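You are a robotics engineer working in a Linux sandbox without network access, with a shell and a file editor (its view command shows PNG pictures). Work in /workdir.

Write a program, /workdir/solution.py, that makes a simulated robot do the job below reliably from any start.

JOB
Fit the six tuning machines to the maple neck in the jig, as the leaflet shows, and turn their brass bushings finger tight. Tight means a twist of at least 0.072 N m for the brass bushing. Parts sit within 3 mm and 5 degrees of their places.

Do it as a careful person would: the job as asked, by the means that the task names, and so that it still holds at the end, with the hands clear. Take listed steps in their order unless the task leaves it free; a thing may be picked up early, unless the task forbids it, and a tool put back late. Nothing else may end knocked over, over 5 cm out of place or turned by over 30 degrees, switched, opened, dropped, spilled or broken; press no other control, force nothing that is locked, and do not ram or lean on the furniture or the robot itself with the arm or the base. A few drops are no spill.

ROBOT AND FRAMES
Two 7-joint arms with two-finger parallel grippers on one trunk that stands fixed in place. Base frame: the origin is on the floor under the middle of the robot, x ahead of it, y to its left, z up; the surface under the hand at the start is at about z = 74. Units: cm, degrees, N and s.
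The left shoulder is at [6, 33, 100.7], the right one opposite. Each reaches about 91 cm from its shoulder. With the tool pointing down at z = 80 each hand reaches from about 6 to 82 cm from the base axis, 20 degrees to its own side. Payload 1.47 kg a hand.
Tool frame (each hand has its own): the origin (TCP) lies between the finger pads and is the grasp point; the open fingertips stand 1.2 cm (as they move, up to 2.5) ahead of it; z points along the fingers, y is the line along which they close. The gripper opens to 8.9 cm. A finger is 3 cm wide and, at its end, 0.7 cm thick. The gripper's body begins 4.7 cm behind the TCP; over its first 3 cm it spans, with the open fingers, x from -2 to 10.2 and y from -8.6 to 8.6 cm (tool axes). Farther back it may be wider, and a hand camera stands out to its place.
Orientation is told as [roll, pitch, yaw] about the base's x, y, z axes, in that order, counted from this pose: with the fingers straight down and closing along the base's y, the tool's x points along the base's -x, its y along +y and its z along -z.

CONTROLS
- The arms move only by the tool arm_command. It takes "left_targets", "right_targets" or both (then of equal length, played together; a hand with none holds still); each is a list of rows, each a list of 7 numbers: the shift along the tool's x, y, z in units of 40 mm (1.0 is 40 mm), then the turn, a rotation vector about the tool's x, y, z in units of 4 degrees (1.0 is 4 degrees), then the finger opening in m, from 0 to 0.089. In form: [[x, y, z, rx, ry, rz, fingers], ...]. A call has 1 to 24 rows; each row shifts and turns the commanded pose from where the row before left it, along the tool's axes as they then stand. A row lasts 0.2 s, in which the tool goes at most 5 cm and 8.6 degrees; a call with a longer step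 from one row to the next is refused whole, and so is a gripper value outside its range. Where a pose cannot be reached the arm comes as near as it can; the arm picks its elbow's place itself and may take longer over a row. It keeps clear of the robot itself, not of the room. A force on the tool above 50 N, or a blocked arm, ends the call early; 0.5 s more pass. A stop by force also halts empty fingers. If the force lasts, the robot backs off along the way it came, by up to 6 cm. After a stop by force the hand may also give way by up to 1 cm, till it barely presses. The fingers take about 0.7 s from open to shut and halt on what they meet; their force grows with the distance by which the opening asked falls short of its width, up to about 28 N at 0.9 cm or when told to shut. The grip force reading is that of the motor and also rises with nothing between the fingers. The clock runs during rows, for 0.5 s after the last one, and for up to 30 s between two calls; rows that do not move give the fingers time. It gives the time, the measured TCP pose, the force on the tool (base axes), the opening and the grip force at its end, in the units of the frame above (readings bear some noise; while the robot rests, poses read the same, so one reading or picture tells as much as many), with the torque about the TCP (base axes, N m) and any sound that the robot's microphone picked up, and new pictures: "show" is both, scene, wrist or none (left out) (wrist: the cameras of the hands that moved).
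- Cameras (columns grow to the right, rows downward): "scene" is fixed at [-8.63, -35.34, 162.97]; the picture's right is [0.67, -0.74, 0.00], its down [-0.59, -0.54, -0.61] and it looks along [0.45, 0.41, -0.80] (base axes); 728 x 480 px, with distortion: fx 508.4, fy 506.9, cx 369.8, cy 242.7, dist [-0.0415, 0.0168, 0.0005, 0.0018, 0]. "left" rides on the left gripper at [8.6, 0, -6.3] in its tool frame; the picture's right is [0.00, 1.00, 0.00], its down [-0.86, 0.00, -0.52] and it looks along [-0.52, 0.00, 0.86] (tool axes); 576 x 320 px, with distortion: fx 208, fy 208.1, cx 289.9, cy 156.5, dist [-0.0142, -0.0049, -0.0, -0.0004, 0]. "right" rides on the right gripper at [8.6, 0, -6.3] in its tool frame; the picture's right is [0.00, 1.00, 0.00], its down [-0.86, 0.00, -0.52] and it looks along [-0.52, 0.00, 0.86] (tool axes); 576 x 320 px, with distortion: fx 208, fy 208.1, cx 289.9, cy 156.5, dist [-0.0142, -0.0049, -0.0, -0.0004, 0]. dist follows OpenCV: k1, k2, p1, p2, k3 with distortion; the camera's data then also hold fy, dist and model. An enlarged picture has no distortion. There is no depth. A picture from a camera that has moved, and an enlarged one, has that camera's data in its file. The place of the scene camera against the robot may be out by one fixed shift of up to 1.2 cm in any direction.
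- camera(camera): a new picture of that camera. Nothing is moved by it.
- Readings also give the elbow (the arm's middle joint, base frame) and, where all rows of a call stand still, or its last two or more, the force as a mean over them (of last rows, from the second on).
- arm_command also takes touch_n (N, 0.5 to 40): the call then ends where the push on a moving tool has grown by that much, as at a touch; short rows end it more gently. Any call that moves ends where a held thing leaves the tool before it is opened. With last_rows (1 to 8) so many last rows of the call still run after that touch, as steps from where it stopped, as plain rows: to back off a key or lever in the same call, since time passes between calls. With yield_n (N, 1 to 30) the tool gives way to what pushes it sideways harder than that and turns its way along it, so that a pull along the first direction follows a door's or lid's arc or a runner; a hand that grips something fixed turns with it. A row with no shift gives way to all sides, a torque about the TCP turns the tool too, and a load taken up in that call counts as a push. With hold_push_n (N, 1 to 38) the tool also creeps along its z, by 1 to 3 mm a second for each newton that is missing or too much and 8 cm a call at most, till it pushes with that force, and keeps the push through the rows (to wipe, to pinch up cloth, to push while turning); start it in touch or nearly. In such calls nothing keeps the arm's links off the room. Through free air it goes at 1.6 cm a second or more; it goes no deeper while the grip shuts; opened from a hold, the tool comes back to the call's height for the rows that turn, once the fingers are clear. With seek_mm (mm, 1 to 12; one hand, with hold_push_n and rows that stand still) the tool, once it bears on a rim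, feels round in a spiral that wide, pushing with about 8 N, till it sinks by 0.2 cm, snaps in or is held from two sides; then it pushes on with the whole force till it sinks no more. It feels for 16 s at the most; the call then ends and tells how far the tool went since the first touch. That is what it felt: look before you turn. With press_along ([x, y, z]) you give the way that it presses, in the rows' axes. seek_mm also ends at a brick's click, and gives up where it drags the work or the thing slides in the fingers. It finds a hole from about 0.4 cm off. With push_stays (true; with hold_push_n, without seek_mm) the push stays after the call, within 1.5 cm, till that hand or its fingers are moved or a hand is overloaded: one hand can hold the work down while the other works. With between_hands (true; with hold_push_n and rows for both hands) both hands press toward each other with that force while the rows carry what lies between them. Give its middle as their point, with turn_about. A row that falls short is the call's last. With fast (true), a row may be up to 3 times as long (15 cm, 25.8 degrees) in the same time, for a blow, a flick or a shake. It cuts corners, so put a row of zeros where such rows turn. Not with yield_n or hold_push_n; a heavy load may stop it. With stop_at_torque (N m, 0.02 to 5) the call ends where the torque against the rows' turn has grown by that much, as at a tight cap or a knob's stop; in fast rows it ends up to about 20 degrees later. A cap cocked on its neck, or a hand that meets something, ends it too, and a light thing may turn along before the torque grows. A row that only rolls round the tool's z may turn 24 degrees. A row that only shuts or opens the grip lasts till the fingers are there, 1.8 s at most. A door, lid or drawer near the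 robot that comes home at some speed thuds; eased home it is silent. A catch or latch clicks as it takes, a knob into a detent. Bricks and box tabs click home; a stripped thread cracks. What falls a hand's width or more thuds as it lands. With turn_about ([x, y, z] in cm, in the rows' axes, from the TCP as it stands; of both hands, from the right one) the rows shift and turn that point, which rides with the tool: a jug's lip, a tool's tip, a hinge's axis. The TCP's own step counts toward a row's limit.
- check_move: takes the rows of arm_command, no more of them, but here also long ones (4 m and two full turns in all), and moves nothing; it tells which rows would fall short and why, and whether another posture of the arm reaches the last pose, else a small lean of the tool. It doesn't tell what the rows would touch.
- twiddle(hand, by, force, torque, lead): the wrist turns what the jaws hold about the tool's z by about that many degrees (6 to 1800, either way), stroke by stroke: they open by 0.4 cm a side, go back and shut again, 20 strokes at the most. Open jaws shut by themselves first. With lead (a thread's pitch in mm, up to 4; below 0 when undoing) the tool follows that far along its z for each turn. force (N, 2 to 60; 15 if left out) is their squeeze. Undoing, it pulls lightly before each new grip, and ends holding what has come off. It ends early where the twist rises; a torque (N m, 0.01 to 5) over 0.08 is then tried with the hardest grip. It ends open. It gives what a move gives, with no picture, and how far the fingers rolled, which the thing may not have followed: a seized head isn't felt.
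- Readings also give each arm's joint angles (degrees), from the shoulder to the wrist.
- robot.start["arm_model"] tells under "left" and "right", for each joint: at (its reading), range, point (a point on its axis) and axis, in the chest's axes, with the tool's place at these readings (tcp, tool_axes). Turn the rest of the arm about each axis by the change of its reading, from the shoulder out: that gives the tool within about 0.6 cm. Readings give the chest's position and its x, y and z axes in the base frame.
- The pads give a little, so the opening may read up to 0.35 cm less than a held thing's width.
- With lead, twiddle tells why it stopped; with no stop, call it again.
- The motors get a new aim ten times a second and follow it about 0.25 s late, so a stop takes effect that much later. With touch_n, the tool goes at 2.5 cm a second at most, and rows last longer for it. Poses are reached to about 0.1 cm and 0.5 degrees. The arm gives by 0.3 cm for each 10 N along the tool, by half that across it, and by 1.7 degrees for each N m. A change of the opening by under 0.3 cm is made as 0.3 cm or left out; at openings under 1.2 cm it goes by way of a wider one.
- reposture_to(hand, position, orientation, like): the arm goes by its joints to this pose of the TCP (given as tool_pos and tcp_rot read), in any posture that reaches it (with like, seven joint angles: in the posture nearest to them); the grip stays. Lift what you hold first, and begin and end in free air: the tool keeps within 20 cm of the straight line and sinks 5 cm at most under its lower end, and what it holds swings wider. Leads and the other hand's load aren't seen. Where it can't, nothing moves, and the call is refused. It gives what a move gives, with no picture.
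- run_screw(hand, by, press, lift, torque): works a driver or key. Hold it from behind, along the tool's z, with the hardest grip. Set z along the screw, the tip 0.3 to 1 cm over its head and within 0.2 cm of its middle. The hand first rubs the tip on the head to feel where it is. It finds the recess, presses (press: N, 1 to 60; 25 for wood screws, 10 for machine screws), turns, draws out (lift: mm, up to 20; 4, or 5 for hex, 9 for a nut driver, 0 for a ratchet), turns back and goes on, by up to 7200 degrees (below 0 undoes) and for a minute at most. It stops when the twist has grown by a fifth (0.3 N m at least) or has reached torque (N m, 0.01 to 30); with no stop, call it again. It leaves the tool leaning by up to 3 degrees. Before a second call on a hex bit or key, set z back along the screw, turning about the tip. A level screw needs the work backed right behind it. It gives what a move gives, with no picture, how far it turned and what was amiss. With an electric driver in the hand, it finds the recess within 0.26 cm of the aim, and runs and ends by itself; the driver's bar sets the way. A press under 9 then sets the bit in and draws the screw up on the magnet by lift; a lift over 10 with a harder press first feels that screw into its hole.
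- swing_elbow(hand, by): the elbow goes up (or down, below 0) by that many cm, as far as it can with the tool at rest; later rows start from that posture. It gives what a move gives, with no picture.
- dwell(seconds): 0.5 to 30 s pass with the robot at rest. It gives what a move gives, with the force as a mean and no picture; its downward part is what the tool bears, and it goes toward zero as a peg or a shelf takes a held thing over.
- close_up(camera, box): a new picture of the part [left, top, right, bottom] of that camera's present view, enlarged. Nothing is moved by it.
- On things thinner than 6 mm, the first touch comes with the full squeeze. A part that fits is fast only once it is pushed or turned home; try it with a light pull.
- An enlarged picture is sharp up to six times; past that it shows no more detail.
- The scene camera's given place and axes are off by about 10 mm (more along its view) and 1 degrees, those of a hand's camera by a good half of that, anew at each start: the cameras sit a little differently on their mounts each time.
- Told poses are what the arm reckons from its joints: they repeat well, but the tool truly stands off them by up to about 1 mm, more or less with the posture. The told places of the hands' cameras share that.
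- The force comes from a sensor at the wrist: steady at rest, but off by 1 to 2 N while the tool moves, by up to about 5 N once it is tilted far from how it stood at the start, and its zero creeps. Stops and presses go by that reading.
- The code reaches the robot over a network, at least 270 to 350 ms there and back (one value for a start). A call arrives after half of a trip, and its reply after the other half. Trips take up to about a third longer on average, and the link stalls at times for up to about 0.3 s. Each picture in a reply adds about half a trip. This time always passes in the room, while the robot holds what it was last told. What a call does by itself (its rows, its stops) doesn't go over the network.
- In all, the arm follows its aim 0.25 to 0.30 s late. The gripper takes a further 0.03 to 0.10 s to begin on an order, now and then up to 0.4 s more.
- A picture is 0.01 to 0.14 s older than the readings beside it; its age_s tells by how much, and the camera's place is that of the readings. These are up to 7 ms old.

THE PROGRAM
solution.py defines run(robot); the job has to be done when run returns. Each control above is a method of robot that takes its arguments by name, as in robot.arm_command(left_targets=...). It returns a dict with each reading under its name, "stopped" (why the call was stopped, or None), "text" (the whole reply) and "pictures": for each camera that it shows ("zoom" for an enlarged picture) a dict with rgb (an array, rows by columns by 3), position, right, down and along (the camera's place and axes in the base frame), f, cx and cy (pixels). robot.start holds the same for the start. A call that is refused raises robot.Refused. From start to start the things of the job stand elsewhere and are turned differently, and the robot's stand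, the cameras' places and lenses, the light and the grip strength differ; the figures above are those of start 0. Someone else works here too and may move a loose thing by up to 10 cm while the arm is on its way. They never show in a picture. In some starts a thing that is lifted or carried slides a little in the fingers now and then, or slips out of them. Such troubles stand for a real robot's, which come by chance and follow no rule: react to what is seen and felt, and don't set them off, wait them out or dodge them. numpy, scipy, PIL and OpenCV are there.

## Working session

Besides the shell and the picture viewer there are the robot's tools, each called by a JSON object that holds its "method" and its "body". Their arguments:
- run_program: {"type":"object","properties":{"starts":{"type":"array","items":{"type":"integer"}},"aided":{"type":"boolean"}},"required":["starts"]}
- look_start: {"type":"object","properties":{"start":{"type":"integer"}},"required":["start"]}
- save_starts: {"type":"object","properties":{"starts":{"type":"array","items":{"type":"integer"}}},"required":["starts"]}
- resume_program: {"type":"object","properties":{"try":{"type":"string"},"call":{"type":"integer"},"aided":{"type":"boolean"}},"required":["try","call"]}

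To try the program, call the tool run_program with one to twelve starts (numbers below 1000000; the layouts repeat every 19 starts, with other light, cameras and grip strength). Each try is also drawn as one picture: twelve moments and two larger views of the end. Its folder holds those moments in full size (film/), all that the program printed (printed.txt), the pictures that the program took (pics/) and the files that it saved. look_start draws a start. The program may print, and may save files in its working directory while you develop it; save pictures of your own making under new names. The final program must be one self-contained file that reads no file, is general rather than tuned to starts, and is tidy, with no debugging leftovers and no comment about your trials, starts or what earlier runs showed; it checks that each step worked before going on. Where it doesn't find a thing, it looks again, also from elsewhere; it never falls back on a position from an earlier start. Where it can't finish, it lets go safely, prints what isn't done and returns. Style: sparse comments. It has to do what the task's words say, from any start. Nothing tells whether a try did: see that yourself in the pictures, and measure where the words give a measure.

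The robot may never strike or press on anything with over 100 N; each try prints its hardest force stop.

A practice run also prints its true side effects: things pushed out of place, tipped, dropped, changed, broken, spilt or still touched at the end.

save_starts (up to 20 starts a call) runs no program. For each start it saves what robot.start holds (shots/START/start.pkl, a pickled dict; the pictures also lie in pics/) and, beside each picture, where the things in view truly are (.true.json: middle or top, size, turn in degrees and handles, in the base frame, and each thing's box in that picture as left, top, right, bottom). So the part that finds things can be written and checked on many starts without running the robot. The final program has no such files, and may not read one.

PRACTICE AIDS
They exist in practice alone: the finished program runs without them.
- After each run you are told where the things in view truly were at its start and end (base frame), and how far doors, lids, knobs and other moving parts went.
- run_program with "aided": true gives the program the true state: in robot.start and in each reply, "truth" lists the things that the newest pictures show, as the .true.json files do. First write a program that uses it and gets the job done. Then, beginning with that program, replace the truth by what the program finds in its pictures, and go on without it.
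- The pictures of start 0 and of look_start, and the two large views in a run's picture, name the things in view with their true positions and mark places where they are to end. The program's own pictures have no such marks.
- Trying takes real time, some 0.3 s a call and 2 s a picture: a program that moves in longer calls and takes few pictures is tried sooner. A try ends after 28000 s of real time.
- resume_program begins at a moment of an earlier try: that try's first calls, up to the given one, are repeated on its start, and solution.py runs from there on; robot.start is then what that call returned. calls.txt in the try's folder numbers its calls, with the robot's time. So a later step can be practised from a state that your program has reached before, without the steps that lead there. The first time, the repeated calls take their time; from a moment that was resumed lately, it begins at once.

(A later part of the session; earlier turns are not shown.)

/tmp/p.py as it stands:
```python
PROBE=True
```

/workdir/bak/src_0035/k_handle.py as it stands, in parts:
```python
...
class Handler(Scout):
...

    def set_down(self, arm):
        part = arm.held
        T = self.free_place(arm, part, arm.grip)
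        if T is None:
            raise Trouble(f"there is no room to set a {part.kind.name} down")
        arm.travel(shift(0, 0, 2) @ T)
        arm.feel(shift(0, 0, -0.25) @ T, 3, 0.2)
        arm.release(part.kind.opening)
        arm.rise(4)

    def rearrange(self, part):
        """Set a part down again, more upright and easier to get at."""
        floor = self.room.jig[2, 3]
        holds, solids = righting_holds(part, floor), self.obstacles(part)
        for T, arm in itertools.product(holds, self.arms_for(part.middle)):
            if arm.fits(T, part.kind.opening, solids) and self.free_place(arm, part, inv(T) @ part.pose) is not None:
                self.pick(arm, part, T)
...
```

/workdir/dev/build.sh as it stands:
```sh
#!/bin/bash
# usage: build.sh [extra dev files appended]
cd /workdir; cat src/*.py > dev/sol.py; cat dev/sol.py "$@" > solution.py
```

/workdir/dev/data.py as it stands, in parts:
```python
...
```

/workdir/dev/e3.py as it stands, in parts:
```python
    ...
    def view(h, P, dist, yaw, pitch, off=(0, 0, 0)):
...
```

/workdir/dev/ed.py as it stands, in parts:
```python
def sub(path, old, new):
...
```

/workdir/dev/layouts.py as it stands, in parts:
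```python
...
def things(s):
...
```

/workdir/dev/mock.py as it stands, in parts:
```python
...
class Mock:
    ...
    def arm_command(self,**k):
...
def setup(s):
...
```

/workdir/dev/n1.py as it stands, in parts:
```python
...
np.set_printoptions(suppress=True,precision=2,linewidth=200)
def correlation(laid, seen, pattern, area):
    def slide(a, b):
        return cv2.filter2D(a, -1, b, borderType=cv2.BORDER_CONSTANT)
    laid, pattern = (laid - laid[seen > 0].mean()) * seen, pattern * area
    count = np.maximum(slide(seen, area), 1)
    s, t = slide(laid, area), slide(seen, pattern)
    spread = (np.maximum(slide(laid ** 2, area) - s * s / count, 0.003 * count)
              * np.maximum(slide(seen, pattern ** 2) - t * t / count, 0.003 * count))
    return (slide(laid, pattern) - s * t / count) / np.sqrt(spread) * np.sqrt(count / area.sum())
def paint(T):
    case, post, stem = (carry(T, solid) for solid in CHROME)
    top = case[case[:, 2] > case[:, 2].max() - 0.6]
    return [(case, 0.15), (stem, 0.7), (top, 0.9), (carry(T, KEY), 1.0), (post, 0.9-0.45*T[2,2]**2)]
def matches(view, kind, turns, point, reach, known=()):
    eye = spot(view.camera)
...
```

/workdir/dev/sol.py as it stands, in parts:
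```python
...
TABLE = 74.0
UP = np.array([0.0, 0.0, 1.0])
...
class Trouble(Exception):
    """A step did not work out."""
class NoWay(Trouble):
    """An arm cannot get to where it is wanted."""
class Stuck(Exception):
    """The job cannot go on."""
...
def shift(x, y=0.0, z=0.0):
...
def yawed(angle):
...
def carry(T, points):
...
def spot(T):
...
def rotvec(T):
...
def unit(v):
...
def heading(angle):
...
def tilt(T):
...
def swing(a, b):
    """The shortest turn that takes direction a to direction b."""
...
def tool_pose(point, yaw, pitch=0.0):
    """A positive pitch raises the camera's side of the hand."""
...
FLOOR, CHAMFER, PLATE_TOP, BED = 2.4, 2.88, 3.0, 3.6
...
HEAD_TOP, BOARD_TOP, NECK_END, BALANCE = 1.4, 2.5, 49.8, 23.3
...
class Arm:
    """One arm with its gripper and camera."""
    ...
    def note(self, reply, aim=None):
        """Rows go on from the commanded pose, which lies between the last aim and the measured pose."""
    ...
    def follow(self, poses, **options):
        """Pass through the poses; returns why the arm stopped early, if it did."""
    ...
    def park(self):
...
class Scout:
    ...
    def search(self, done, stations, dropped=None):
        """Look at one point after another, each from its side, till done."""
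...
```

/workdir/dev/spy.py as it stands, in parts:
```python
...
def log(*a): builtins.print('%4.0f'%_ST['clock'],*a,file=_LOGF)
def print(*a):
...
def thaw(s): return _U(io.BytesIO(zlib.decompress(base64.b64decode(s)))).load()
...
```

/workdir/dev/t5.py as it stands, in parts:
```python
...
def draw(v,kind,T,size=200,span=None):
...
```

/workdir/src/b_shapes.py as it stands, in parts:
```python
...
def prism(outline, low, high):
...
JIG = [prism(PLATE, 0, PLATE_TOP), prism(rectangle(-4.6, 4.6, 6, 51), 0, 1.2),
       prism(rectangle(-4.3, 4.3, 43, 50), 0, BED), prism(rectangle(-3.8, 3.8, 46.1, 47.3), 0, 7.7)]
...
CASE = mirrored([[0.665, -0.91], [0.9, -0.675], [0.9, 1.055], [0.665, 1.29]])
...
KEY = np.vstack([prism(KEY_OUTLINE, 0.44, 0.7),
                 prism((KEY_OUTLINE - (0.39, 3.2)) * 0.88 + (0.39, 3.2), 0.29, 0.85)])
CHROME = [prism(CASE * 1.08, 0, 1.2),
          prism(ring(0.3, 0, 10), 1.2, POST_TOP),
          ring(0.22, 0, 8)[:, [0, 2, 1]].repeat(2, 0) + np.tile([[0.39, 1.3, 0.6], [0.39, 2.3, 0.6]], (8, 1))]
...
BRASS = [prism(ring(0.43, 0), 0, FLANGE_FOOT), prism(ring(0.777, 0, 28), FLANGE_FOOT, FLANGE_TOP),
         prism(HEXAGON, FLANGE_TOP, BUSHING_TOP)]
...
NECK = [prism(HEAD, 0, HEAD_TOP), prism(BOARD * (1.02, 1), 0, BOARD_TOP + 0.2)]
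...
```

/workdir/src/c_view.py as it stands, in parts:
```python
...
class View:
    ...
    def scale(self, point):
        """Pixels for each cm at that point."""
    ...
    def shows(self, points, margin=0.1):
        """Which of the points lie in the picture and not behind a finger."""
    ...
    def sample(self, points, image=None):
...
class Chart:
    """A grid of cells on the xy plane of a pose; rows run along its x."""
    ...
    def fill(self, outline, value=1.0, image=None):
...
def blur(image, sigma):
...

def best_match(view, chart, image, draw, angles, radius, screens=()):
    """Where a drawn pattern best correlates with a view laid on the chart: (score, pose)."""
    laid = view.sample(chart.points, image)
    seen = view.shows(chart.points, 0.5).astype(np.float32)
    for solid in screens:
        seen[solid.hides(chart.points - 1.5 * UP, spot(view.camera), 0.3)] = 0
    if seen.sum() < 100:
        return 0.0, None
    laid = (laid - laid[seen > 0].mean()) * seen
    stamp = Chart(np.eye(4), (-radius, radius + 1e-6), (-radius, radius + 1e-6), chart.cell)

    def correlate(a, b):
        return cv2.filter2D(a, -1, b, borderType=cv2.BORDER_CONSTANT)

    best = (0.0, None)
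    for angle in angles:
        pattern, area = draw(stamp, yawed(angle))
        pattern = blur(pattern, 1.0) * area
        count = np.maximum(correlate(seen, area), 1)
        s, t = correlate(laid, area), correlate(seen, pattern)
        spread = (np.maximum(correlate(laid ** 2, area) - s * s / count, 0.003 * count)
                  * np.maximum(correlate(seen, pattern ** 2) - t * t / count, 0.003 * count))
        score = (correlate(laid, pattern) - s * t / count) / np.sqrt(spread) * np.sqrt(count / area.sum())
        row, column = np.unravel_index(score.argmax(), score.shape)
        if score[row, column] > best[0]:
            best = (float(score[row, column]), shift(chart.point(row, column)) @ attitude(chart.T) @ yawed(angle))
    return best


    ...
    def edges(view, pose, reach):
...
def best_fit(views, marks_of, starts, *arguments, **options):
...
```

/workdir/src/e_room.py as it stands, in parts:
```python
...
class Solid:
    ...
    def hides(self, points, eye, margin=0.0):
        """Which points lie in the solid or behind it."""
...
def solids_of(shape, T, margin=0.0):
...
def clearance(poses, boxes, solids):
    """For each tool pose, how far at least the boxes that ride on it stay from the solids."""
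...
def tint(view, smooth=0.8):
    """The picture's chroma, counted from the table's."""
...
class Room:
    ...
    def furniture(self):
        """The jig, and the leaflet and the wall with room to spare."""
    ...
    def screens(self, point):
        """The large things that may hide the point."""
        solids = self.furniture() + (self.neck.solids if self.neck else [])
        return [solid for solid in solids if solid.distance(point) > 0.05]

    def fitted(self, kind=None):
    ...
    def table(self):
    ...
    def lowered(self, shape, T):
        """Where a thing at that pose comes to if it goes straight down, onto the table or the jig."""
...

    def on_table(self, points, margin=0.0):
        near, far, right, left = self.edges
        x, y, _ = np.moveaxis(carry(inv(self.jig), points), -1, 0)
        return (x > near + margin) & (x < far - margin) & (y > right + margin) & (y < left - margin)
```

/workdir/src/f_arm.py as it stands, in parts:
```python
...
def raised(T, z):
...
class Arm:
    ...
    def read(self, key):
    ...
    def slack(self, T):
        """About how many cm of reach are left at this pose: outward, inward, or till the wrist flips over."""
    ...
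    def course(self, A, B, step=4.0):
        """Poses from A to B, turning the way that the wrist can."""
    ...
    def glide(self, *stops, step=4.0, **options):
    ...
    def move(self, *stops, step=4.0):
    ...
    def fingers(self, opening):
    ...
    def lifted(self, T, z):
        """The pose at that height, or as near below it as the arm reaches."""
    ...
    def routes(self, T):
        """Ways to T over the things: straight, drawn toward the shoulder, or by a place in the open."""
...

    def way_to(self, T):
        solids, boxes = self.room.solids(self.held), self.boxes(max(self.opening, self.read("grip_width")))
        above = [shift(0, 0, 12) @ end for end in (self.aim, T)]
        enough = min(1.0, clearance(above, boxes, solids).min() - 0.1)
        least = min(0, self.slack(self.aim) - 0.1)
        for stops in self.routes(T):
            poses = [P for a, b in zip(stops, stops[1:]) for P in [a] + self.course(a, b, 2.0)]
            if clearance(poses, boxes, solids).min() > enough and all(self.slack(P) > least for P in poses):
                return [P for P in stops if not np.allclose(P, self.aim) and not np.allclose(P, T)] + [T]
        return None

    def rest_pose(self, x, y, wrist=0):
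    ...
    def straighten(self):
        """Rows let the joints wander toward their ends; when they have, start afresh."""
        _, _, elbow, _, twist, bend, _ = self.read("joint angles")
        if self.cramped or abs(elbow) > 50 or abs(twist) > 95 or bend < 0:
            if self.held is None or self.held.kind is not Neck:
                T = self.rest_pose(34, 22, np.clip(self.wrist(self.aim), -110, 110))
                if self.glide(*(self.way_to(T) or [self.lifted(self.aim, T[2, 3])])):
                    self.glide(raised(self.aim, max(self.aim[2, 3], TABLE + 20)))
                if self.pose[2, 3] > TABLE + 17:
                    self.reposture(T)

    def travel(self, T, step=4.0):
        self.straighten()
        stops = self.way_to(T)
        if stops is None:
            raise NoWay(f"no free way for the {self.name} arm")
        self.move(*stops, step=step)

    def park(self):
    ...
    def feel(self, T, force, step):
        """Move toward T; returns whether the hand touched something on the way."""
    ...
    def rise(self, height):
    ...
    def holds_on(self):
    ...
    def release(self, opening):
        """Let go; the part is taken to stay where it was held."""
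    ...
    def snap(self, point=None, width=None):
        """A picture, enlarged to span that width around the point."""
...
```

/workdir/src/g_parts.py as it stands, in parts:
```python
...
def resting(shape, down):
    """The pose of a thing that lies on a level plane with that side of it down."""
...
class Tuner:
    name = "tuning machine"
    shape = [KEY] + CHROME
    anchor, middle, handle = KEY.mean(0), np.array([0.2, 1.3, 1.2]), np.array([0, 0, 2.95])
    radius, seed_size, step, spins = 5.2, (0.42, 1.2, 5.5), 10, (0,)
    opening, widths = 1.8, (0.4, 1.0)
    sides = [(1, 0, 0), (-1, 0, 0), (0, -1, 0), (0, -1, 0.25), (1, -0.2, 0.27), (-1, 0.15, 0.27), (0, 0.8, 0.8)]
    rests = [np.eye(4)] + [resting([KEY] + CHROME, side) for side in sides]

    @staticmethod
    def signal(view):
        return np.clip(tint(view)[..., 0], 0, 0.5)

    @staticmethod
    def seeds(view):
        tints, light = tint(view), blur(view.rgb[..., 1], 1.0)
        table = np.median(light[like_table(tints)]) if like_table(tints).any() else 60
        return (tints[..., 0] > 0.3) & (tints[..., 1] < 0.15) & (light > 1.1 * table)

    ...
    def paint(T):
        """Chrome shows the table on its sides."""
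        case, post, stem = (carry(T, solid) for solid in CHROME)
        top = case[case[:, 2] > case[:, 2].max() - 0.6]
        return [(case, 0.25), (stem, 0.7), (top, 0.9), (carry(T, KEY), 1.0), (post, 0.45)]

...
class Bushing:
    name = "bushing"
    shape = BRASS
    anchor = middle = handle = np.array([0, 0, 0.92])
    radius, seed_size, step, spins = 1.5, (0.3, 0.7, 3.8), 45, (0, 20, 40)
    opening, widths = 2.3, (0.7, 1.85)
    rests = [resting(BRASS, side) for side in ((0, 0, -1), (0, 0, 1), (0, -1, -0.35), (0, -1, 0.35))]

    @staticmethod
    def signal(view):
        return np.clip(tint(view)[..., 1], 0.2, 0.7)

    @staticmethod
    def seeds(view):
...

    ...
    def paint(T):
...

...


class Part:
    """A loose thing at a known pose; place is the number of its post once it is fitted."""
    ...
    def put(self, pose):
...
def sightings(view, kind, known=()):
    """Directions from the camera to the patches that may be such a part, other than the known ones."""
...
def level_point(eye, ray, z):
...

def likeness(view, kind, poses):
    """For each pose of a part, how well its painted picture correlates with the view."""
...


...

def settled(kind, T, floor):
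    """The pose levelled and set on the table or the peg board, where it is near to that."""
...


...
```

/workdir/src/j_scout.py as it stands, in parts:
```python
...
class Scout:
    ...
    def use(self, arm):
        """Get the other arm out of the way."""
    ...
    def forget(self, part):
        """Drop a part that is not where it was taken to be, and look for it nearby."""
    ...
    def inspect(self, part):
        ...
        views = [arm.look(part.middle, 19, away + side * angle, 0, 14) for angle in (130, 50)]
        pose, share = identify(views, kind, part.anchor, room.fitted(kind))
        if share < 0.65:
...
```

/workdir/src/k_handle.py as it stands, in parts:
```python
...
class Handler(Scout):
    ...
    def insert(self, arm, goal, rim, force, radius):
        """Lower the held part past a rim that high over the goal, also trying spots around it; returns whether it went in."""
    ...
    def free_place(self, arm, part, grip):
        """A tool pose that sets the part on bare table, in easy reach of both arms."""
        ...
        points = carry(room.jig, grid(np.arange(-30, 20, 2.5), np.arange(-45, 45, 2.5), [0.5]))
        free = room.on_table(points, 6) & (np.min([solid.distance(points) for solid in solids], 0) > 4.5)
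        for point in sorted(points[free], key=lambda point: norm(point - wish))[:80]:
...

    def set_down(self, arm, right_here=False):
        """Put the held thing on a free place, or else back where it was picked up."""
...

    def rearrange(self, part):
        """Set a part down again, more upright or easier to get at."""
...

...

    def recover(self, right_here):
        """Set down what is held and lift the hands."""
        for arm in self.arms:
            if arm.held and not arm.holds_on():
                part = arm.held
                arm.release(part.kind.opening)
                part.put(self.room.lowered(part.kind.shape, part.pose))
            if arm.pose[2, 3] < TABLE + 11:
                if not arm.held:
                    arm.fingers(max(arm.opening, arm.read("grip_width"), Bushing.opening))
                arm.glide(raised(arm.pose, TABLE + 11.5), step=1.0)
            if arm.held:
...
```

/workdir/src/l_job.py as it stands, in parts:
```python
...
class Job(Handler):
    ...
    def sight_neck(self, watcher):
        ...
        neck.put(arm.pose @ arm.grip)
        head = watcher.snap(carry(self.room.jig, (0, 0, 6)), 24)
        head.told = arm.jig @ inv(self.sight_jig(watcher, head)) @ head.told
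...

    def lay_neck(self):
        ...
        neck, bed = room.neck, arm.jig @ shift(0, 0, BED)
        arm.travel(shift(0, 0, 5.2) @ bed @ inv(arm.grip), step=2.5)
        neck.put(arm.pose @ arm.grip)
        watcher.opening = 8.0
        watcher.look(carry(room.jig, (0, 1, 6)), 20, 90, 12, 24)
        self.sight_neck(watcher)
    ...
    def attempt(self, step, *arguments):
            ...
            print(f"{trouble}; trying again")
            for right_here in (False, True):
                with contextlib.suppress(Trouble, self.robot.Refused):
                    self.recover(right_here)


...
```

```bash
cd /workdir && python - <<'E'
import sys,re; sys.path.insert(0,'dev')
from ed import sub
# ---- shared correlation
sub('c_view.py','''def best_match(view, chart, image, draw, angles, radius, screens=()):''','''def correlation(laid, seen, pattern, area):
    """How well a pattern, within its area, correlates with the seen cells around each cell."""
    def slide(a, b):
        return cv2.filter2D(a, -1, b, borderType=cv2.BORDER_CONSTANT)

    laid, pattern = (laid - (laid * seen).sum() / (seen.sum() + 1)) * seen, pattern * area
    count = np.maximum(slide(seen, area), 1)
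    s, t = slide(laid, area), slide(seen, pattern)
    spread = (np.maximum(slide(laid ** 2, area) - s * s / count, 0.003 * count)
              * np.maximum(slide(seen, pattern ** 2) - t * t / count, 0.003 * count))
    return (slide(laid, pattern) - s * t / count) / np.sqrt(spread) * np.sqrt(count / area.sum())


def best_match(view, chart, image, draw, angles, radius, screens=()):''')
s=open('src/c_view.py').read()
a=s.index('    if seen.sum() < 100:'); b=s.index('        row, column = np.unravel_index')
s=s[:a]+'''    stamp = Chart(np.eye(4), (-radius, radius + 1e-6), (-radius, radius + 1e-6), chart.cell)
    best = (0.0, None)
    for angle in angles:
        pattern, area = draw(stamp, yawed(angle))
        score = correlation(laid, seen, blur(pattern, 1.0), area)
'''+s[b:]
open('src/c_view.py','w').write(s)
sub('b_shapes.py','CHROME = [prism(CASE * 1.08, 0, 1.2),','CHROME = [np.vstack([prism(CASE, 0, 1.2), prism(CASE * 1.08, 0.1, 1.1)]),')

s=open('src/g_parts.py').read()
a=s.index('def likeness('); b=s.index('def settled(')
s=s[:a]+'''def matches(view, kind, turns, point, reach, known):
    """For each attitude of a part near the point: its best correlation with the view, and the ray to its middle."""
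    eye, cell = spot(view.camera), kind.radius / 24
    distance, look = norm(eye - point), swing(UP, unit(eye - point))
    stamp, chart = (Chart(shift(point) @ look, (-size, size + 1e-6), (-size, size + 1e-6), cell)
                    for size in (kind.radius, kind.radius + reach))
    laid = view.sample(chart.points, blur(kind.signal(view), 0.4 * cell * view.scale(point)))
    seen = view.shows(chart.points, 0.2).astype(np.float32)
    for solid in (solid for part in known for solid in part.solids):
        seen[solid.hides(2 * chart.points - eye, eye, 0.05)] = 0
    within = norm(chart.local, axis=-1) <= reach
    scores, rays = [], []
    for T in turns:
        pattern = np.zeros(stamp.shape, np.float32)
        for solid, tone in kind.paint(T):
            local = (solid - carry(T, kind.middle)) @ look[:3, :3]
            flat = (local[:, :2] * distance / (distance - local[:, 2:])).astype(np.float32)
            stamp.fill(cv2.convexHull(flat)[:, 0], tone, pattern)
        area = (cv2.dilate(pattern, np.ones((9, 9))) > 0).astype(np.float32)
        score = within * correlation(laid, seen, blur(pattern, 0.7), area)
        scores.append(score.max())
        rays.append(unit(chart.points[np.unravel_index(score.argmax(), score.shape)] - eye))
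    return np.array(scores), np.array(rays)


def spun(rests, step):
    return [yawed(angle) @ rest for rest in rests for angle in range(0, 360, step)]


def spot_parts(view, kind, room, dropped=False):
    """Parts that a view shows: standing on the table, or, if one has dropped, lying in any way on anything."""
    eye, known, parts = spot(view.camera), room.fitted(kind), []
    beds = solids_of(JIG, room.jig) + room.neck.solids
    screens = room.furniture() + room.neck.solids + [solid for part in room.fitted() for solid in part.solids]
    turns = spun(kind.rests[:None if dropped else 1], kind.step)
    for ray in sightings(view, kind, known):
        floors = room.jig[2, 3] + np.arange(9 if dropped else 0, -0.01, -0.1)
        points = level_point(eye, ray, floors[:, None] + kind.anchor[2])
        borne = np.min([solid.distance(points - kind.anchor[2] * UP) for solid in beds], 0) < 0
        first = borne.argmax() if borne.any() else -1
        if room.on_table(points[first], 0.5) and not any(
                solid.hides(points[first], eye, (0 if dropped else 0.3) - solid.margin) for solid in screens):
            scores, rays = matches(view, kind, turns, points[first], 0.65 * kind.radius, known)
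            T = turns[scores.argmax()]
            middle = carry(T, kind.middle)
            pose = shift(level_point(eye, rays[scores.argmax()], floors[first] + middle[2]) - middle) @ T
            parts.append(Part(kind, pose, scores.max() * view.shows(carry(pose, np.vstack(kind.shape)), 0.3).mean()))
    kept = []
    for part in sorted(parts, key=lambda part: -part.score):
        if part.score > 0.45 and not any(overlap(part, other) for other in kept):
            kept.append(part)
    return kept


def overlap(a, b):
    return min(solid.distance(p.anchor) for p, q in ((a, b), (b, a)) for solid in q.solids) < 0.9


def crossing(eyes, rays):
    """The point nearest to the rays, and by how much they miss it."""
    across = np.eye(3) - rays[:, :, None] * rays[:, None]
    point = np.linalg.solve(across.sum(0) + 1e-6 * np.eye(3), (across @ eyes[..., None]).sum(0))[:, 0]
    return point, norm(across @ (point - eyes)[..., None], axis=1).max()


def identify(views, kind, point, known):
    """The way a part lies near that point, from two or more views: (pose, how well it fits)."""
    best, eyes = (None, 0.0), np.array([spot(view.camera) for view in views])
    for rests, step, reach, tries, enough in ((kind.rests[:1], kind.step, 1.5, 1, 0.87),
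                                              (kind.rests, kind.step, 3, 6, 0.78), (kind.leanings, 20, 3, 10, 0)):
        turns = spun(rests, step)
        scores, rays = map(np.array, zip(*(matches(view, kind, turns, point, reach, known) for view in views)))
        middles, misses = map(np.array, zip(*(crossing(eyes, pair) for pair in rays.swapaxes(0, 1))))
        for k in np.argsort(0.2 * misses - scores.mean(0))[:tries]:
            T = shift(middles[k] - carry(turns[k], kind.middle)) @ turns[k]
            pose, share = best_fit(views, kind.marks, [T @ yawed(spin) for spin in kind.spins],
                                   [0.5, 0.5, 0.5, 8, 8, 12], [0.35, 0.25, 0.15, 0.1, 0.06], kind.middle)
            if share > best[1] and all(norm(carry(pose, kind.anchor) - part.anchor) > 0.5 for part in known):
                best = (pose, share)
        if best[1] > enough:
            break
    return best


'''+s[b:]
open('src/g_parts.py','w').write(s)
sub('g_parts.py','''    radius, seed_size, step, spins = 5.2, (0.42, 1.2, 5.5), 10, (0,)''','''    radius, seed_size, step, spins = 4.0, (0.42, 1.2, 5.5), 10, (0,)''')
sub('g_parts.py','''    rests = [np.eye(4)] + [resting([KEY] + CHROME, side) for side in sides]
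''','''    rests = [np.eye(4)] + [resting([KEY] + CHROME, side) for side in sides]
    leanings = [resting([KEY] + CHROME, heading(137.5 * k) * np.sqrt(1 - z * z) + z * UP)
                for k, z in enumerate(np.linspace(-0.98, 0.9, 64))]
''')
sub('g_parts.py','''        return [(case, 0.25), (stem, 0.7), (top, 0.9), (carry(T, KEY), 1.0), (post, 0.45)]''','''        return [(case, 0.2), (stem, 0.7), (top, 0.9), (carry(T, KEY), 1.0), (post, 0.9 - 0.45 * T[2, 2] ** 2)]''')
sub('g_parts.py','''(0, -1, -0.35), (0, -1, 0.35))]
''','''(0, -1, -0.35), (0, -1, 0.35))]
    leanings = [resting(BRASS, (0, -1, z)) for z in (-3, -1.3, -0.7, 0, 0.7, 1.3, 3)]
''')
sub('g_parts.py','''    def signal(view):
        return np.clip(tint(view)[..., 0], 0, 0.5)
''','''    def signal(view):
        """High where the picture is not red like the table, dark like the jig or yellow like brass."""
        tints, light = tint(view), blur(view.rgb[..., 1], 0.8) + 8
        return (np.clip(tints[..., 0], 0, 0.5) * np.clip(2 * light / np.percentile(light, 30) - 2, 0, 1)
                * np.clip((0.5 - tints[..., 1]) / 0.15, 0, 1)).astype(np.float32)
''')
sub('j_scout.py','identify(views, kind, part.anchor, room.fitted(kind))','identify(views, kind, part.middle, room.fitted(kind))')

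# ---- screens, routes, recovery
sub('e_room.py','''        """The large things that may hide the point."""
        solids = self.furniture() + (self.neck.solids if self.neck else [])
        return [solid for solid in solids if solid.distance(point) > 0.05]
''','''        """The large things that may hide the point from one side."""
        solids = self.furniture() + (self.neck.solids if self.neck else [])
        return [solid for solid in solids if not solid.hides(point, point + 50 * UP, 0.05)]
''')
sub('f_arm.py','''        enough = min(1.0, clearance(above, boxes, solids).min() - 0.1)
        least = min(0, self.slack(self.aim) - 0.1)
        for stops in self.routes(T):
            poses = [P for a, b in zip(stops, stops[1:]) for P in [a] + self.course(a, b, 2.0)]
            if clearance(poses, boxes, solids).min() > enough and all(self.slack(P) > least for P in poses):
                return [P for P in stops if not np.allclose(P, self.aim) and not np.allclose(P, T)] + [T]
        return None
''','''        berth = 2.5 if self.held and self.held.kind is Neck else 1.0
        enough = min(berth, clearance(above, boxes, solids).min() - 0.1)
        least = min(0, self.slack(self.aim) - 0.1)
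        ways = []
        for stops in self.routes(T):
            poses = [P for a, b in zip(stops, stops[1:]) for P in [a] + self.course(a, b, 2.0)]
            if clearance(poses, boxes, solids).min() > enough and all(self.slack(P) > least for P in poses):
                inside = self.room.inside(np.array([spot(P) for P in poses])) if self.held else [0]
                ways.append((min(inside), stops))
                if min(inside) >= min(inside[0], inside[-1], 8) - 0.1:
                    break
        if not ways:
            return None
        stops = max(ways, key=lambda way: way[0])[1]
        return [P for P in stops if not np.allclose(P, self.aim) and not np.allclose(P, T)] + [T]
''')
sub('f_arm.py','''    def way_to(self, T):
''','''    def way_to(self, T):
        """The first free route; with a load, the one that stays best over the table."""
''')
sub('e_room.py','''    def on_table(self, points, margin=0.0):
        near, far, right, left = self.edges
        x, y, _ = np.moveaxis(carry(inv(self.jig), points), -1, 0)
        return (x > near + margin) & (x < far - margin) & (y > right + margin) & (y < left - margin)
''','''    def inside(self, points):
        """How far points lie within the table's edges."""
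        near, far, right, left = self.edges
        x, y, _ = np.moveaxis(carry(inv(self.jig), points), -1, 0)
        return np.min([x - near, far - x, y - right, left - y], 0)
''')
sub('g_parts.py','room.on_table(points[first], 0.5)','room.inside(points[first]) > 0.5')
sub('k_handle.py','room.on_table(points, 6)','(room.inside(points) > 6)')
sub('f_arm.py','''        if self.cramped or abs(elbow) > 50 or abs(twist) > 95 or bend < 0:
''','''        if self.cramped or not self.held and (abs(elbow) > 50 or abs(twist) > 95 or bend < 0):
''')
sub('f_arm.py','''    def travel(self, T, step=4.0):
        self.straighten()
        stops = self.way_to(T)
        if stops is None:
            raise NoWay(f"no free way for the {self.name} arm")
        self.move(*stops, step=step)
''','''    def travel(self, T):
        self.straighten()
        stops = self.way_to(T)
        if stops is None:
            raise NoWay(f"no free way for the {self.name} arm")
        self.move(*stops, step=2.5 if self.held else 4.0)
''')
s=open('src/k_handle.py').read()
a=s.index('    def set_down('); b=s.index('    def rearrange(')
s=s[:a]+'''    def set_down(self, arm):
        """Put a held part on a free place, or else back where it came from."""
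        part = arm.held
        T = part.home @ inv(arm.grip) if part.kind is Neck else self.free_place(arm, part, arm.grip)
        T = arm.origin if T is None else T
        self.use(arm).travel(shift(0, 0, 3 if part.kind is Neck else 2) @ T)
        self.let_go(arm, T)

    def let_go(self, arm, T):
        depth, force = (0.6, 8) if arm.held.kind is Neck else (0.25, 3)
        opening = arm.held.kind.opening
        arm.feel(shift(0, 0, -depth) @ T, force, 0.2)
        arm.release(opening)
        arm.rise(4)

'''+s[b:]
a=s.index('    def recover(')
s=s[:a]+'''    def recover(self, arm):
        """Lift a hand and set down what it still holds."""
        part = arm.held
        if part and not arm.holds_on():
            arm.release(part.kind.opening)
            if part.kind is Neck:
                part.put(self.room.lowered(NECK, part.pose))
            else:
                self.forget(part)
        if arm.held:
            arm.glide(arm.lifted(arm.pose, max(arm.pose[2, 3] + 3, TABLE + 11.5)), step=1.0)
            self.set_down(arm)
        elif arm.pose[2, 3] < TABLE + 11:
            arm.fingers(max(arm.opening, arm.read("grip_width"), Bushing.opening))
            arm.glide(raised(arm.pose, TABLE + 11.5), step=1.0)

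    def unload(self, arm):
        """As a last resort, put the held thing straight down, if the table is under it."""
        pose = self.room.lowered(arm.held.kind.shape, arm.pose @ arm.grip)
        if self.room.inside(carry(pose, np.vstack(arm.held.kind.shape))).min() > 0:
            self.let_go(arm, pose @ inv(arm.grip))


'''
open('src/k_handle.py','w').write(s)
sub('l_job.py','''            for right_here in (False, True):
                with contextlib.suppress(Trouble, self.robot.Refused):
                    self.recover(right_here)
''','''            for arm in self.arms:
                for remedy in (self.recover, self.recover, self.recover, self.unload):
                    with contextlib.suppress(Trouble, self.robot.Refused):
                        remedy(arm)
                    if not arm.held:
                        break
                else:
                    raise Stuck(f"there is no safe place for the {arm.held.kind.name}")
''')
sub('l_job.py','arm.travel(shift(0, 0, 5.2) @ bed @ inv(arm.grip), step=2.5)','arm.travel(shift(0, 0, 7) @ bed @ inv(arm.grip))')
sub('l_job.py','''        head = watcher.snap(carry(self.room.jig, (0, 0, 6)), 24)''','''        head = watcher.snap(carry(self.room.jig, (0, 0, 7)), 24)''')
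sub('l_job.py','watcher.look(carry(room.jig, (0, 1, 6)), 20, 90, 12, 24)','watcher.look(carry(room.jig, (0, 1, 7)), 20, 90, 12, 24)')
E
dev/build.sh; cat > dev/t16.py <<'E'
# regression: identify and spot_parts on logged views
from show import *
np.set_printoptions(suppress=True,precision=2,linewidth=200)
for run in sys.argv[1:]:
    P,F=read(run); t0=time.time(); out=[]
    for f in F:
        if f['fit']=='identify':
            views=[P[n]['view'] for n in f['views']]
            line=[l for l in open(f'/workdir/runs/{run}/log.txt') if 'identify' in l and str(f['views']) in l][0]
            kind=Bushing if 'bushing' in line else Tuner
            t=time.time(); Q,s=identify(views,kind,carry(f['P'],kind.middle)+(0.4,-0.3,0),[])
            out.append('%s%d %.2f>%.2f d%.2f t%.0f>%.0f %.0fs'%(kind.name[0],f['views'][0],f['share'],s,norm(carry(Q,kind.middle)-carry(f['P'],kind.middle)) if s else -1,tilt(f['P']),tilt(Q) if s else -1,time.time()-t))
    print(run,' | '.join(out))
E
cd dev; (python t16.py 024_start191 025_start198 & python t16.py 025_start207 026_start193; wait)
```

```text
025_start207 t35 0.99>0.99 d0.00 t0>0 0s | t41 0.99>0.99 d0.00 t1>1 0s | t47 0.92>0.92 d0.01 t1>1 0s | t53 0.96>0.96 d0.00 t0>0 0s | t60 0.96>0.90 d0.02 t1>1 0s | t67 0.97>0.99 d0.00 t0>0 5s | b86 0.98>0.96 d0.01 t1>1 0s | b92 0.99>1.00 d0.00 t180>180 3s | b95 0.97>0.97 d0.00 t71>71 3s | b98 0.98>0.98 d0.00 t0>0 1s | b102 0.98>0.99 d0.00 t0>0 1s | b106 0.99>0.99 d0.00 t0>0 1s | b110 1.00>1.00 d0.00 t0>0 1s | b144 0.98>0.99 d0.00 t1>1 1s
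026_start193 t35 0.86>0.96 d0.04 t3>1 0s | t42 0.98>0.98 d0.00 t1>1 0s | t45 0.97>0.97 d0.00 t1>1 0s | t51 0.99>0.99 d0.00 t1>1 0s | t58 0.94>0.94 d0.00 t0>0 0s | t61 0.96>0.97 d0.00 t0>0 0s | t67 0.97>0.97 d0.00 t1>1 0s | t73 0.99>0.99 d0.00 t1>1 0s
024_start191 t35 0.99>0.99 d0.00 t0>0 0s | t41 0.98>0.99 d0.00 t0>0 0s | t47 0.96>0.95 d0.00 t0>0 0s | t53 0.99>0.99 d0.00 t0>0 0s | t60 0.97>0.98 d0.00 t0>0 0s | t66 0.87>0.97 d0.06 t2>0 0s | b86 0.96>0.96 d0.00 t0>0 1s | b92 1.00>1.00 d0.01 t0>0 1s | b98 1.00>1.00 d0.01 t0>0 1s | b104 1.00>1.00 d0.01 t0>1 1s | b110 0.99>1.00 d0.00 t0>0 1s | b127 0.95>0.94 d0.07 t179>178 3s | b130 0.96>0.95 d0.01 t98>98 3s | b133 0.97>0.99 d0.00 t179>179 10s | b136 0.99>0.96 d0.01 t98>101 3s | b139 0.96>0.97 d0.00 t70>70 3s | b142 0.99>0.99 d0.01 t0>0 0s
025_start198 t24 0.81>0.79 d0.01 t0>0 4s | t30 0.95>0.97 d0.00 t0>0 0s | t37 0.96>0.96 d0.00 t0>0 0s | t43 1.00>1.00 d0.00 t1>1 0s | t50 0.98>0.99 d0.00 t0>0 0s | t53 0.98>0.99 d0.00 t0>0 0s | t59 0.97>0.97 d0.00 t0>0 0s | b78 0.83>0.80 d0.06 t2>1 3s | b81 0.85>0.86 d0.00 t2>2 3s | b84 0.95>0.94 d0.01 t1>1 0s | b90 0.98>0.98 d0.00 t0>0 0s | b94 1.00>1.00 d0.00 t0>0 0s | b98 1.00>0.99 d0.00 t0>0 1s | b102 0.98>0.99 d0.00 t0>0 0s | b106 0.99>0.99 d0.00 t0>0 1s | b109 0.84>0.83 d0.02 t2>2 3s | b112 0.83>0.83 d0.02 t1>1 3s | b115 0.82>0.82 d0.03 t0>2 4s | b118 0.86>0.84 d0.00 t3>3 3s | b121 0.84>0.84 d0.02 t1>2 3s | b124 0.86>0.87 d0.00 t2>2 3s | b127 0.84>0.84 d0.06 t3>3 3s | b130 0.85>0.87 d0.03 t1>3 4s | b133 0.83>0.83 d0.05 t2>3 4s
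```

```bash
cd /workdir/dev && cat > st.py <<'E'
from show import *
import glob,re
exec(open('/workdir/dev/spy.py').read().split('import io,base64,zlib')[1].split('STOP_AT=None')[0].join(['import io,base64,zlib','']))
np.set_printoptions(suppress=True,precision=2,linewidth=220)
def states(run):
    """(clock, file) of the saved states"""
    return [(float(l.split()[0]),f"/workdir/runs/{run}/state_{re.search(r'call (\d+)',l)[1]}.txt") for l in open(f'/workdir/runs/{run}/log.txt') if ' STEP ' in l]
def room_at(run,clock):
    S=states(run); f=[f for c,f in S if c<=clock and c>0] or [S[1][1]]
    return thaw(open(f[-1]).read())['room']
E
cat > t17.py <<'E'
from st import *
for run in sys.argv[1:]:
    P,F=read(run); good={Tuner:[],Bushing:[]}; bad={Tuner:[],Bushing:[]}; t0=time.time(); first=states(run)[1][0]
    room=room_at(run,0); best={}
    for n,d in P.items():
        if d['who'][-1]=='search' and d['clock']<=first:
            for kind in good:
                truth=[t for t in d['truth'] if t['name'][0]==kind.name[0]]
                for p in spot_parts(d['view'],kind,room):
                    c=carry(p.pose,np.array([0.24,1.5,1.9]) if kind is Tuner else [0,0,0.75])
                    t=min(truth,key=lambda t:norm((c-t['centre'])[:2]),default=None)
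                    e=norm((c-t['centre'])[:2]) if t else 9
                    if e<1.3: key=(kind.name[0],tuple(t['centre'])); best[key]=max(best.get(key,(0,0)),(round(p.score,2),round(e,1)))
                    else: bad[kind].append((n,round(p.score,2),round(e,1)))
    print(run,'%.0fs'%(time.time()-t0),' '.join('%s%.2f/%.1f'%(k[0],*v) for k,v in sorted(best.items())),'BAD',[[tuple(map(float,b)) for b in v] for v in bad.values()])
E
(python t17.py 024_start190 024_start191 025_start198 & python t17.py 025_start207 026_start193 026_start217; wait)
```

```text
024_start190 4s b0.87/0.2 b0.90/0.1 b0.85/0.1 b0.94/0.0 b0.90/0.1 t0.80/0.1 t0.87/0.2 t0.88/0.0 t0.88/0.2 t0.92/0.0 t0.84/0.1 BAD [[], []]
024_start191 4s b0.86/0.1 b0.92/0.1 b0.87/0.0 b0.74/0.1 t0.92/0.2 t0.89/0.1 t0.92/0.1 t0.91/0.1 t0.91/0.1 t0.52/0.3 BAD [[(32.0, 0.48, 43.4)], []]
025_start198 5s b0.95/0.0 b0.95/0.0 b0.97/0.1 b0.94/0.1 b0.95/0.0 b0.95/0.1 t0.91/0.1 t0.91/0.2 t0.94/0.1 t0.93/0.1 t0.93/0.1 t0.94/0.0 BAD [[], []]
025_start207 5s b0.90/0.3 b0.93/0.7 b0.93/0.1 b0.93/0.0 b0.91/0.1 t0.86/0.1 t0.87/0.2 t0.88/0.1 t0.90/0.2 t0.63/0.2 t0.71/0.2 BAD [[(21.0, 0.51, 6.9)], []]
026_start193 6s b0.92/0.2 b0.48/0.3 b0.78/0.2 b0.95/0.2 b0.94/0.2 t0.95/0.2 t0.93/0.2 t0.91/0.3 t0.91/0.2 t0.91/0.3 t0.90/0.3 BAD [[(19.0, 0.54, 2.4), (22.0, 0.47, 11.8)], []]
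026_start217 6s b0.94/0.0 b0.93/0.0 b0.94/0.1 b0.93/0.0 b0.93/0.1 t0.90/0.2 t0.92/0.2 t0.93/0.1 t0.92/0.1 t0.91/0.0 t0.84/0.2 BAD [[], []]
```

```bash
cd /workdir/dev && cat > t18.py <<'E'
from mock import *
np.set_printoptions(suppress=True,precision=1,linewidth=200)
for s in range(19):
    m,job=setup(s); room=job.room; arm=job.left; job.right.park()
    th=things(s)+things(s+19); n=[t for t in th if t['name'][0]=='m'][0]
    pose=shift(n['centre'][0],n['centre'][1],room.jig[2,3])@yawed(n['yaw']+90)@shift(0,-21.45,0); room.neck=Part(Neck,pose)
    hold=tool_pose((0,BALANCE,2.9),90); arm.opening=6.4; arm.travel(shift(0,0,9)@pose@hold); arm.move(shift(0,0,2)@pose@hold)
    arm.opening=4.8; arm.fingers(4.8); arm.held=room.neck; arm.grip=inv(hold); out=[]
    for T in (shift(0,0,7)@room.jig@shift(0,0,BED)@hold, shift(0,0,3)@pose@hold):
        t=time.time(); w=arm.way_to(T)
        if w is None: out.append('NONE'); break
        out.append(' '.join(str(spot(P).round()) for P in w[:-1])+' in%.0f %.0fs'%(min(room.inside(np.array([spot(P) for P in w+[arm.aim]]))),time.time()-t)); arm.move(*w)
    print(s,spot(pose@hold).round(),*out,sep=' | ')
E
python t18.py
```

```text
0 | [31. 26. 77.] | [31. 26. 88.] in1 0s | [31. 26. 88.] in1 0s
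1 | [38. 42. 77.] | [38. 42. 88.] in8 0s | [38. 42. 87.] in8 0s
2 | [37. 28. 77.] | [37. 28. 88.] in5 0s | [37. 28. 88.] in5 0s
3 | [52. 38. 77.] | [ 52.  38. 106.] [ 51.  38. 106.] [ 51.  28. 106.] [ 64.  27. 106.] in11 1s | [ 64.  27. 106.] [ 51.  28. 106.] [ 51.  38. 106.] [ 52.  38. 106.] in11 1s
4 | [42. 29. 77.] | [42. 29. 88.] in7 0s | [42. 29. 88.] in7 0s
5 | [33. 28. 77.] | [33. 28. 88.] in9 0s | [33. 28. 88.] in9 0s
6 | [31. 25. 77.] | [ 31.  25. 106.] [ 32.   0. 106.] [ 32.   0. 106.] [ 44.  17. 106.] in6 0s | [ 44.  17. 106.] [ 32.   0. 106.] [ 32.   0. 106.] [ 31.  25. 106.] in6 0s
7 | [31. 41. 77.] | [31. 41. 92.] [32.  0. 92.] [32.  0. 92.] [48. 37. 92.] in6 0s | [48. 37. 92.] [32.  0. 92.] [32.  0. 92.] [31. 41. 92.] in6 0s
8 | [32. 42. 77.] | [32. 42. 88.] in7 0s | [32. 42. 88.] in7 0s
9 | [28. 34. 77.] | [28. 34. 88.] in3 0s | [28. 34. 87.] in3 0s
10 | [38. 21. 77.] | [38. 21. 88.] in8 0s | [38. 21. 88.] in8 0s
11 | [36. 31. 77.] | [36. 31. 88.] in9 0s | [36. 31. 87.] in9 0s
12 | [43. 25. 77.] | [43. 25. 88.] in9 0s | [43. 25. 88.] in9 0s
13 | [41. 32. 77.] | [41. 32. 88.] in11 0s | [41. 32. 87.] in11 0s
14 | [36. 38. 77.] | [36. 38. 88.] in6 0s | [36. 38. 87.] in6 0s
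15 | [34. 32. 77.] | [34. 32. 88.] in9 0s | [34. 32. 87.] in9 0s
16 | [34. 21. 77.] | [34. 21. 88.] in4 0s | [34. 21. 87.] in4 0s
17 | [37. 31. 77.] | [37. 31. 88.] in7 0s | [37. 31. 87.] in7 0s
18 | [35. 20. 77.] | [ 35.  20. 106.] [ 38.   0. 106.] [ 38.   0. 106.] [ 49.  21. 106.] in6 0s | [ 49.  21. 106.] [ 38.   0. 106.] [ 38.   0. 106.] [ 35.  20. 106.] in6 0s
```

```bash
cd /workdir && cat > dev/drop.py <<'E'
# ---- dev: imitate slips by opening the fingers on the way
DROP={'fit_tuner':6,'start_bushing':6,'lay_neck':0}; NEAR=0.6
_rng=None; _travel=Arm.travel; _dropped=set()
def travel_drop(self,T):
    global _rng
    fr=sys._getframe(1); who=fr.f_code.co_name; key=(who,fr.f_locals.get('place'))
    if not self.held or DROP.get(who,0)<=0 or key in _dropped: return _travel(self,T)
    if _rng is None: _rng=np.random.default_rng(int(abs(self.robot.start['left_tool_pos'][0]*1000+self.pose[0,3]*100)))
    _dropped.add(key); DROP[who]-=1
    stops=self.way_to(T); poses=[]; last=self.aim
    for s in stops: poses+=self.course(last,s,2.5); last=s
    d=np.array([norm((spot(P)-spot(T))[:2]) for P in poses])
    k=int(np.argmax(d<_rng.uniform(5,17))) if _rng.random()<NEAR else int(_rng.uniform(0,0.8)*len(poses))
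    k=min(max(k-1,0),len(poses)-1)
    all_=poses[:k+3]; first=max(len(all_)-24,0)
    if first: self.follow(all_[:first])
    steps=[inv(a)@b for a,b in zip([self.aim]+all_[first:],all_[first:])]
    wide=self.read('grip_width')+1.0
    rows=[[*map(float,np.r_[spot(s),rotvec(s)].round(5)/4),(wide if i+first>=k else 0)/100] for i,s in enumerate(steps)]
    self.note(self.robot.arm_command(**{self.name+'_targets':rows}),all_[-1])
    self.fingers(wide); self.fingers(0); log('DROP',self.held.kind.name,spot(self.pose).round(1),'from jig',(spot(self.pose)-spot(self.room.jig))[:2].round(1))
    raise Trouble('dev drop')
Arm.travel=travel_drop
E
dev/build.sh dev/spy.py dev/quick.py dev/drop.py /tmp/p.py
```

```text
(no output)
```

{"method": "run_program", "body": {"starts": [196,200], "aided": true}}

```text
start 196: the program ran to its end; ended at 837 s after 275 calls; force stops 0; side effects: none; picture: runs/027_start196/film.png
truly, at the start (base frame, cm): maple neck middle [31.6, 26.6, 75.4], turned 80.0 degrees; tuning machine middle [45.8, -20.2, 75.9], turned 82.0 degrees; tuning machine middle [44.7, -31.7, 75.9], turned 117.0 degrees; tuning machine middle [41.8, -41.0, 75.9], turned -154.0 degrees; tuning machine middle [27.9, -39.5, 75.9], turned 148.0 degrees; tuning machine middle [61.9, -28.6, 75.9], turned -13.0 degrees; tuning machine middle [53.6, -34.7, 75.9], turned 101.0 degrees; brass bushing middle [57.5, -22.7, 74.7], turned 27.0 degrees; brass bushing middle [32.7, -7.6, 74.7], turned -35.0 degrees; brass bushing middle [53.6, -24.4, 74.7], turned -117.0 degrees; brass bushing middle [42.0, -25.2, 74.7], turned 55.0 degrees; brass bushing middle [26.3, -24.0, 75.7], turned -108.0 degrees; brass bushing middle [28.5, -12.8,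 74.7], turned 82.0 degrees; leaflet middle [62.3, 5.2, 87.3], turned -90.0 degrees; small peg board middle [26.1, -27.7, 74.9], turned -90.0 degrees
truly, at the end (base frame, cm): maple neck middle [31.6, 26.6, 75.4], turned 80.0 degrees; tuning machine middle [47.1, -3.3, 78.3], turned -90.0 degrees; tuning machine middle [44.7, -31.7, 75.9], turned 117.0 degrees; tuning machine middle [41.8, -41.0, 75.9], turned -154.0 degrees; tuning machine middle [27.9, -39.5, 75.9], turned 148.0 degrees; tuning machine middle [61.9, -28.6, 75.9], turned -13.0 degrees; tuning machine middle [53.6, -34.7, 75.9], turned 101.0 degrees; brass bushing middle [57.5, -22.7, 74.7], turned 27.0 degrees; brass bushing middle [32.7, -7.6, 74.7], turned -35.0 degrees; brass bushing middle [53.6, -24.4, 74.7], turned -117.0 degrees; brass bushing middle [42.0, -25.2, 74.7], turned 55.0 degrees; brass bushing middle [26.3, -24.0, 75.7], turned -108.0 degrees; brass bushing middle [28.5, -12.8, 74.7], turned 82.0 degrees; small peg board middle [26.1, -27.7, 74.9], turned -90.0 degrees
219 dev drop; trying again
256 a tuning machine is not where it was; trying again
350 a tuning machine is not where it was; trying again
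408 a tuning machine is not where it was; trying again
455 a tuning machine is not where it was; trying again
502 a tuning machine is not where it was; trying again
563 a tuning machine is not where it was; trying again
611 a tuning machine is not where it was; trying again
662 a tuning machine is not where it was; trying again
710 a tuning machine is not where it was; trying again
760 a tuning machine is not where it was; trying again
815 a tuning machine is not where it was; trying again
815 tuning machine 2 failed again and again; not done: tuning machine 2, tuning machine 3, tuning machine 4, tuning machine 5, tuning machine 6, the neck, bushing 1, bushing 2, bushing 3, bushing 4, bushing 5, bushing 6
clock 837 real 783

start 200: the program ran to its end; ended at 764 s after 351 calls; force stops 0; side effects: none; picture: runs/027_start200/film.png
truly, at the start (base frame, cm): maple neck middle [38.5, 19.7, 75.4], turned -90.0 degrees; tuning machine middle [46.4, 10.9, 75.9], turned 174.0 degrees; tuning machine middle [35.3, -35.1, 75.9], turned -106.0 degrees; tuning machine middle [52.8, -23.5, 75.9], turned -70.0 degrees; tuning machine middle [67.7, -19.7, 75.9], turned -109.0 degrees; tuning machine middle [46.5, -27.6, 75.9], turned 174.0 degrees; tuning machine middle [68.0, -33.3, 75.9], turned 83.0 degrees; brass bushing middle [31.4, -22.5, 74.7], turned 124.0 degrees; brass bushing middle [47.1, -17.8, 74.7], turned 87.0 degrees; brass bushing middle [64.3, -14.0, 74.7], turned 135.0 degrees; brass bushing middle [51.6, -32.5, 74.7], turned 119.0 degrees; brass bushing middle [31.3, 3.2, 74.7], turned 77.0 degrees; brass bushing middle [49.3, -12.9, 74.7], turned -47.0 degrees; small peg board middle [38.5, -21.0, 74.9], turned -90.0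 degrees
truly, at the end (base frame, cm): maple neck middle [38.5, 19.7, 75.4], turned -90.0 degrees; tuning machine middle [57.1, 1.8, 78.3], turned -90.0 degrees; tuning machine middle [49.9, -1.5, 78.3], turned 90.0 degrees; tuning machine middle [50.9, -12.5, 76.2], turned -65.0 degrees; tuning machine middle [57.1, -2.1, 78.3], turned -89.0 degrees; tuning machine middle [57.1, -5.8, 78.3], turned -91.0 degrees; tuning machine middle [49.9, 2.3, 78.3], turned 90.0 degrees; brass bushing middle [31.4, -22.5, 74.7], turned 124.0 degrees; brass bushing middle [47.1, -17.8, 74.7], turned 87.0 degrees; brass bushing middle [64.3, -14.0, 74.7], turned 135.0 degrees; brass bushing middle [51.6, -32.5, 74.7], turned 119.0 degrees; brass bushing middle [31.3, 3.2, 74.7], turned 77.0 degrees; brass bushing middle [48.8, -13.0, 74.7], turned -50.0 degrees; small peg board middle [38.3, -21.1, 74.9], turned -90.0 degrees
247 dev drop; trying again
334 dev drop; trying again
393 the tuning machine slipped out of the fingers; trying again
428 dev drop; trying again
495 dev drop; trying again
585 dev drop; trying again
648 a tuning machine cannot be got at; trying again
659 a tuning machine cannot be got at; trying again
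671 a tuning machine cannot be got at; trying again
683 a tuning machine cannot be got at; trying again
695 a tuning machine cannot be got at; trying again
707 a tuning machine cannot be got at; trying again
719 a tuning machine cannot be got at; trying again
731 a tuning machine cannot be got at; trying again
742 a tuning machine cannot be got at; trying again
754 a tuning machine cannot be got at; trying again
754 tuning machine 6 failed again and again; not done: tuning machine 6, the neck, bushing 1, bushing 2, bushing 3, bushing 4, bushing 5, bushing 6
clock 764 real 659
```

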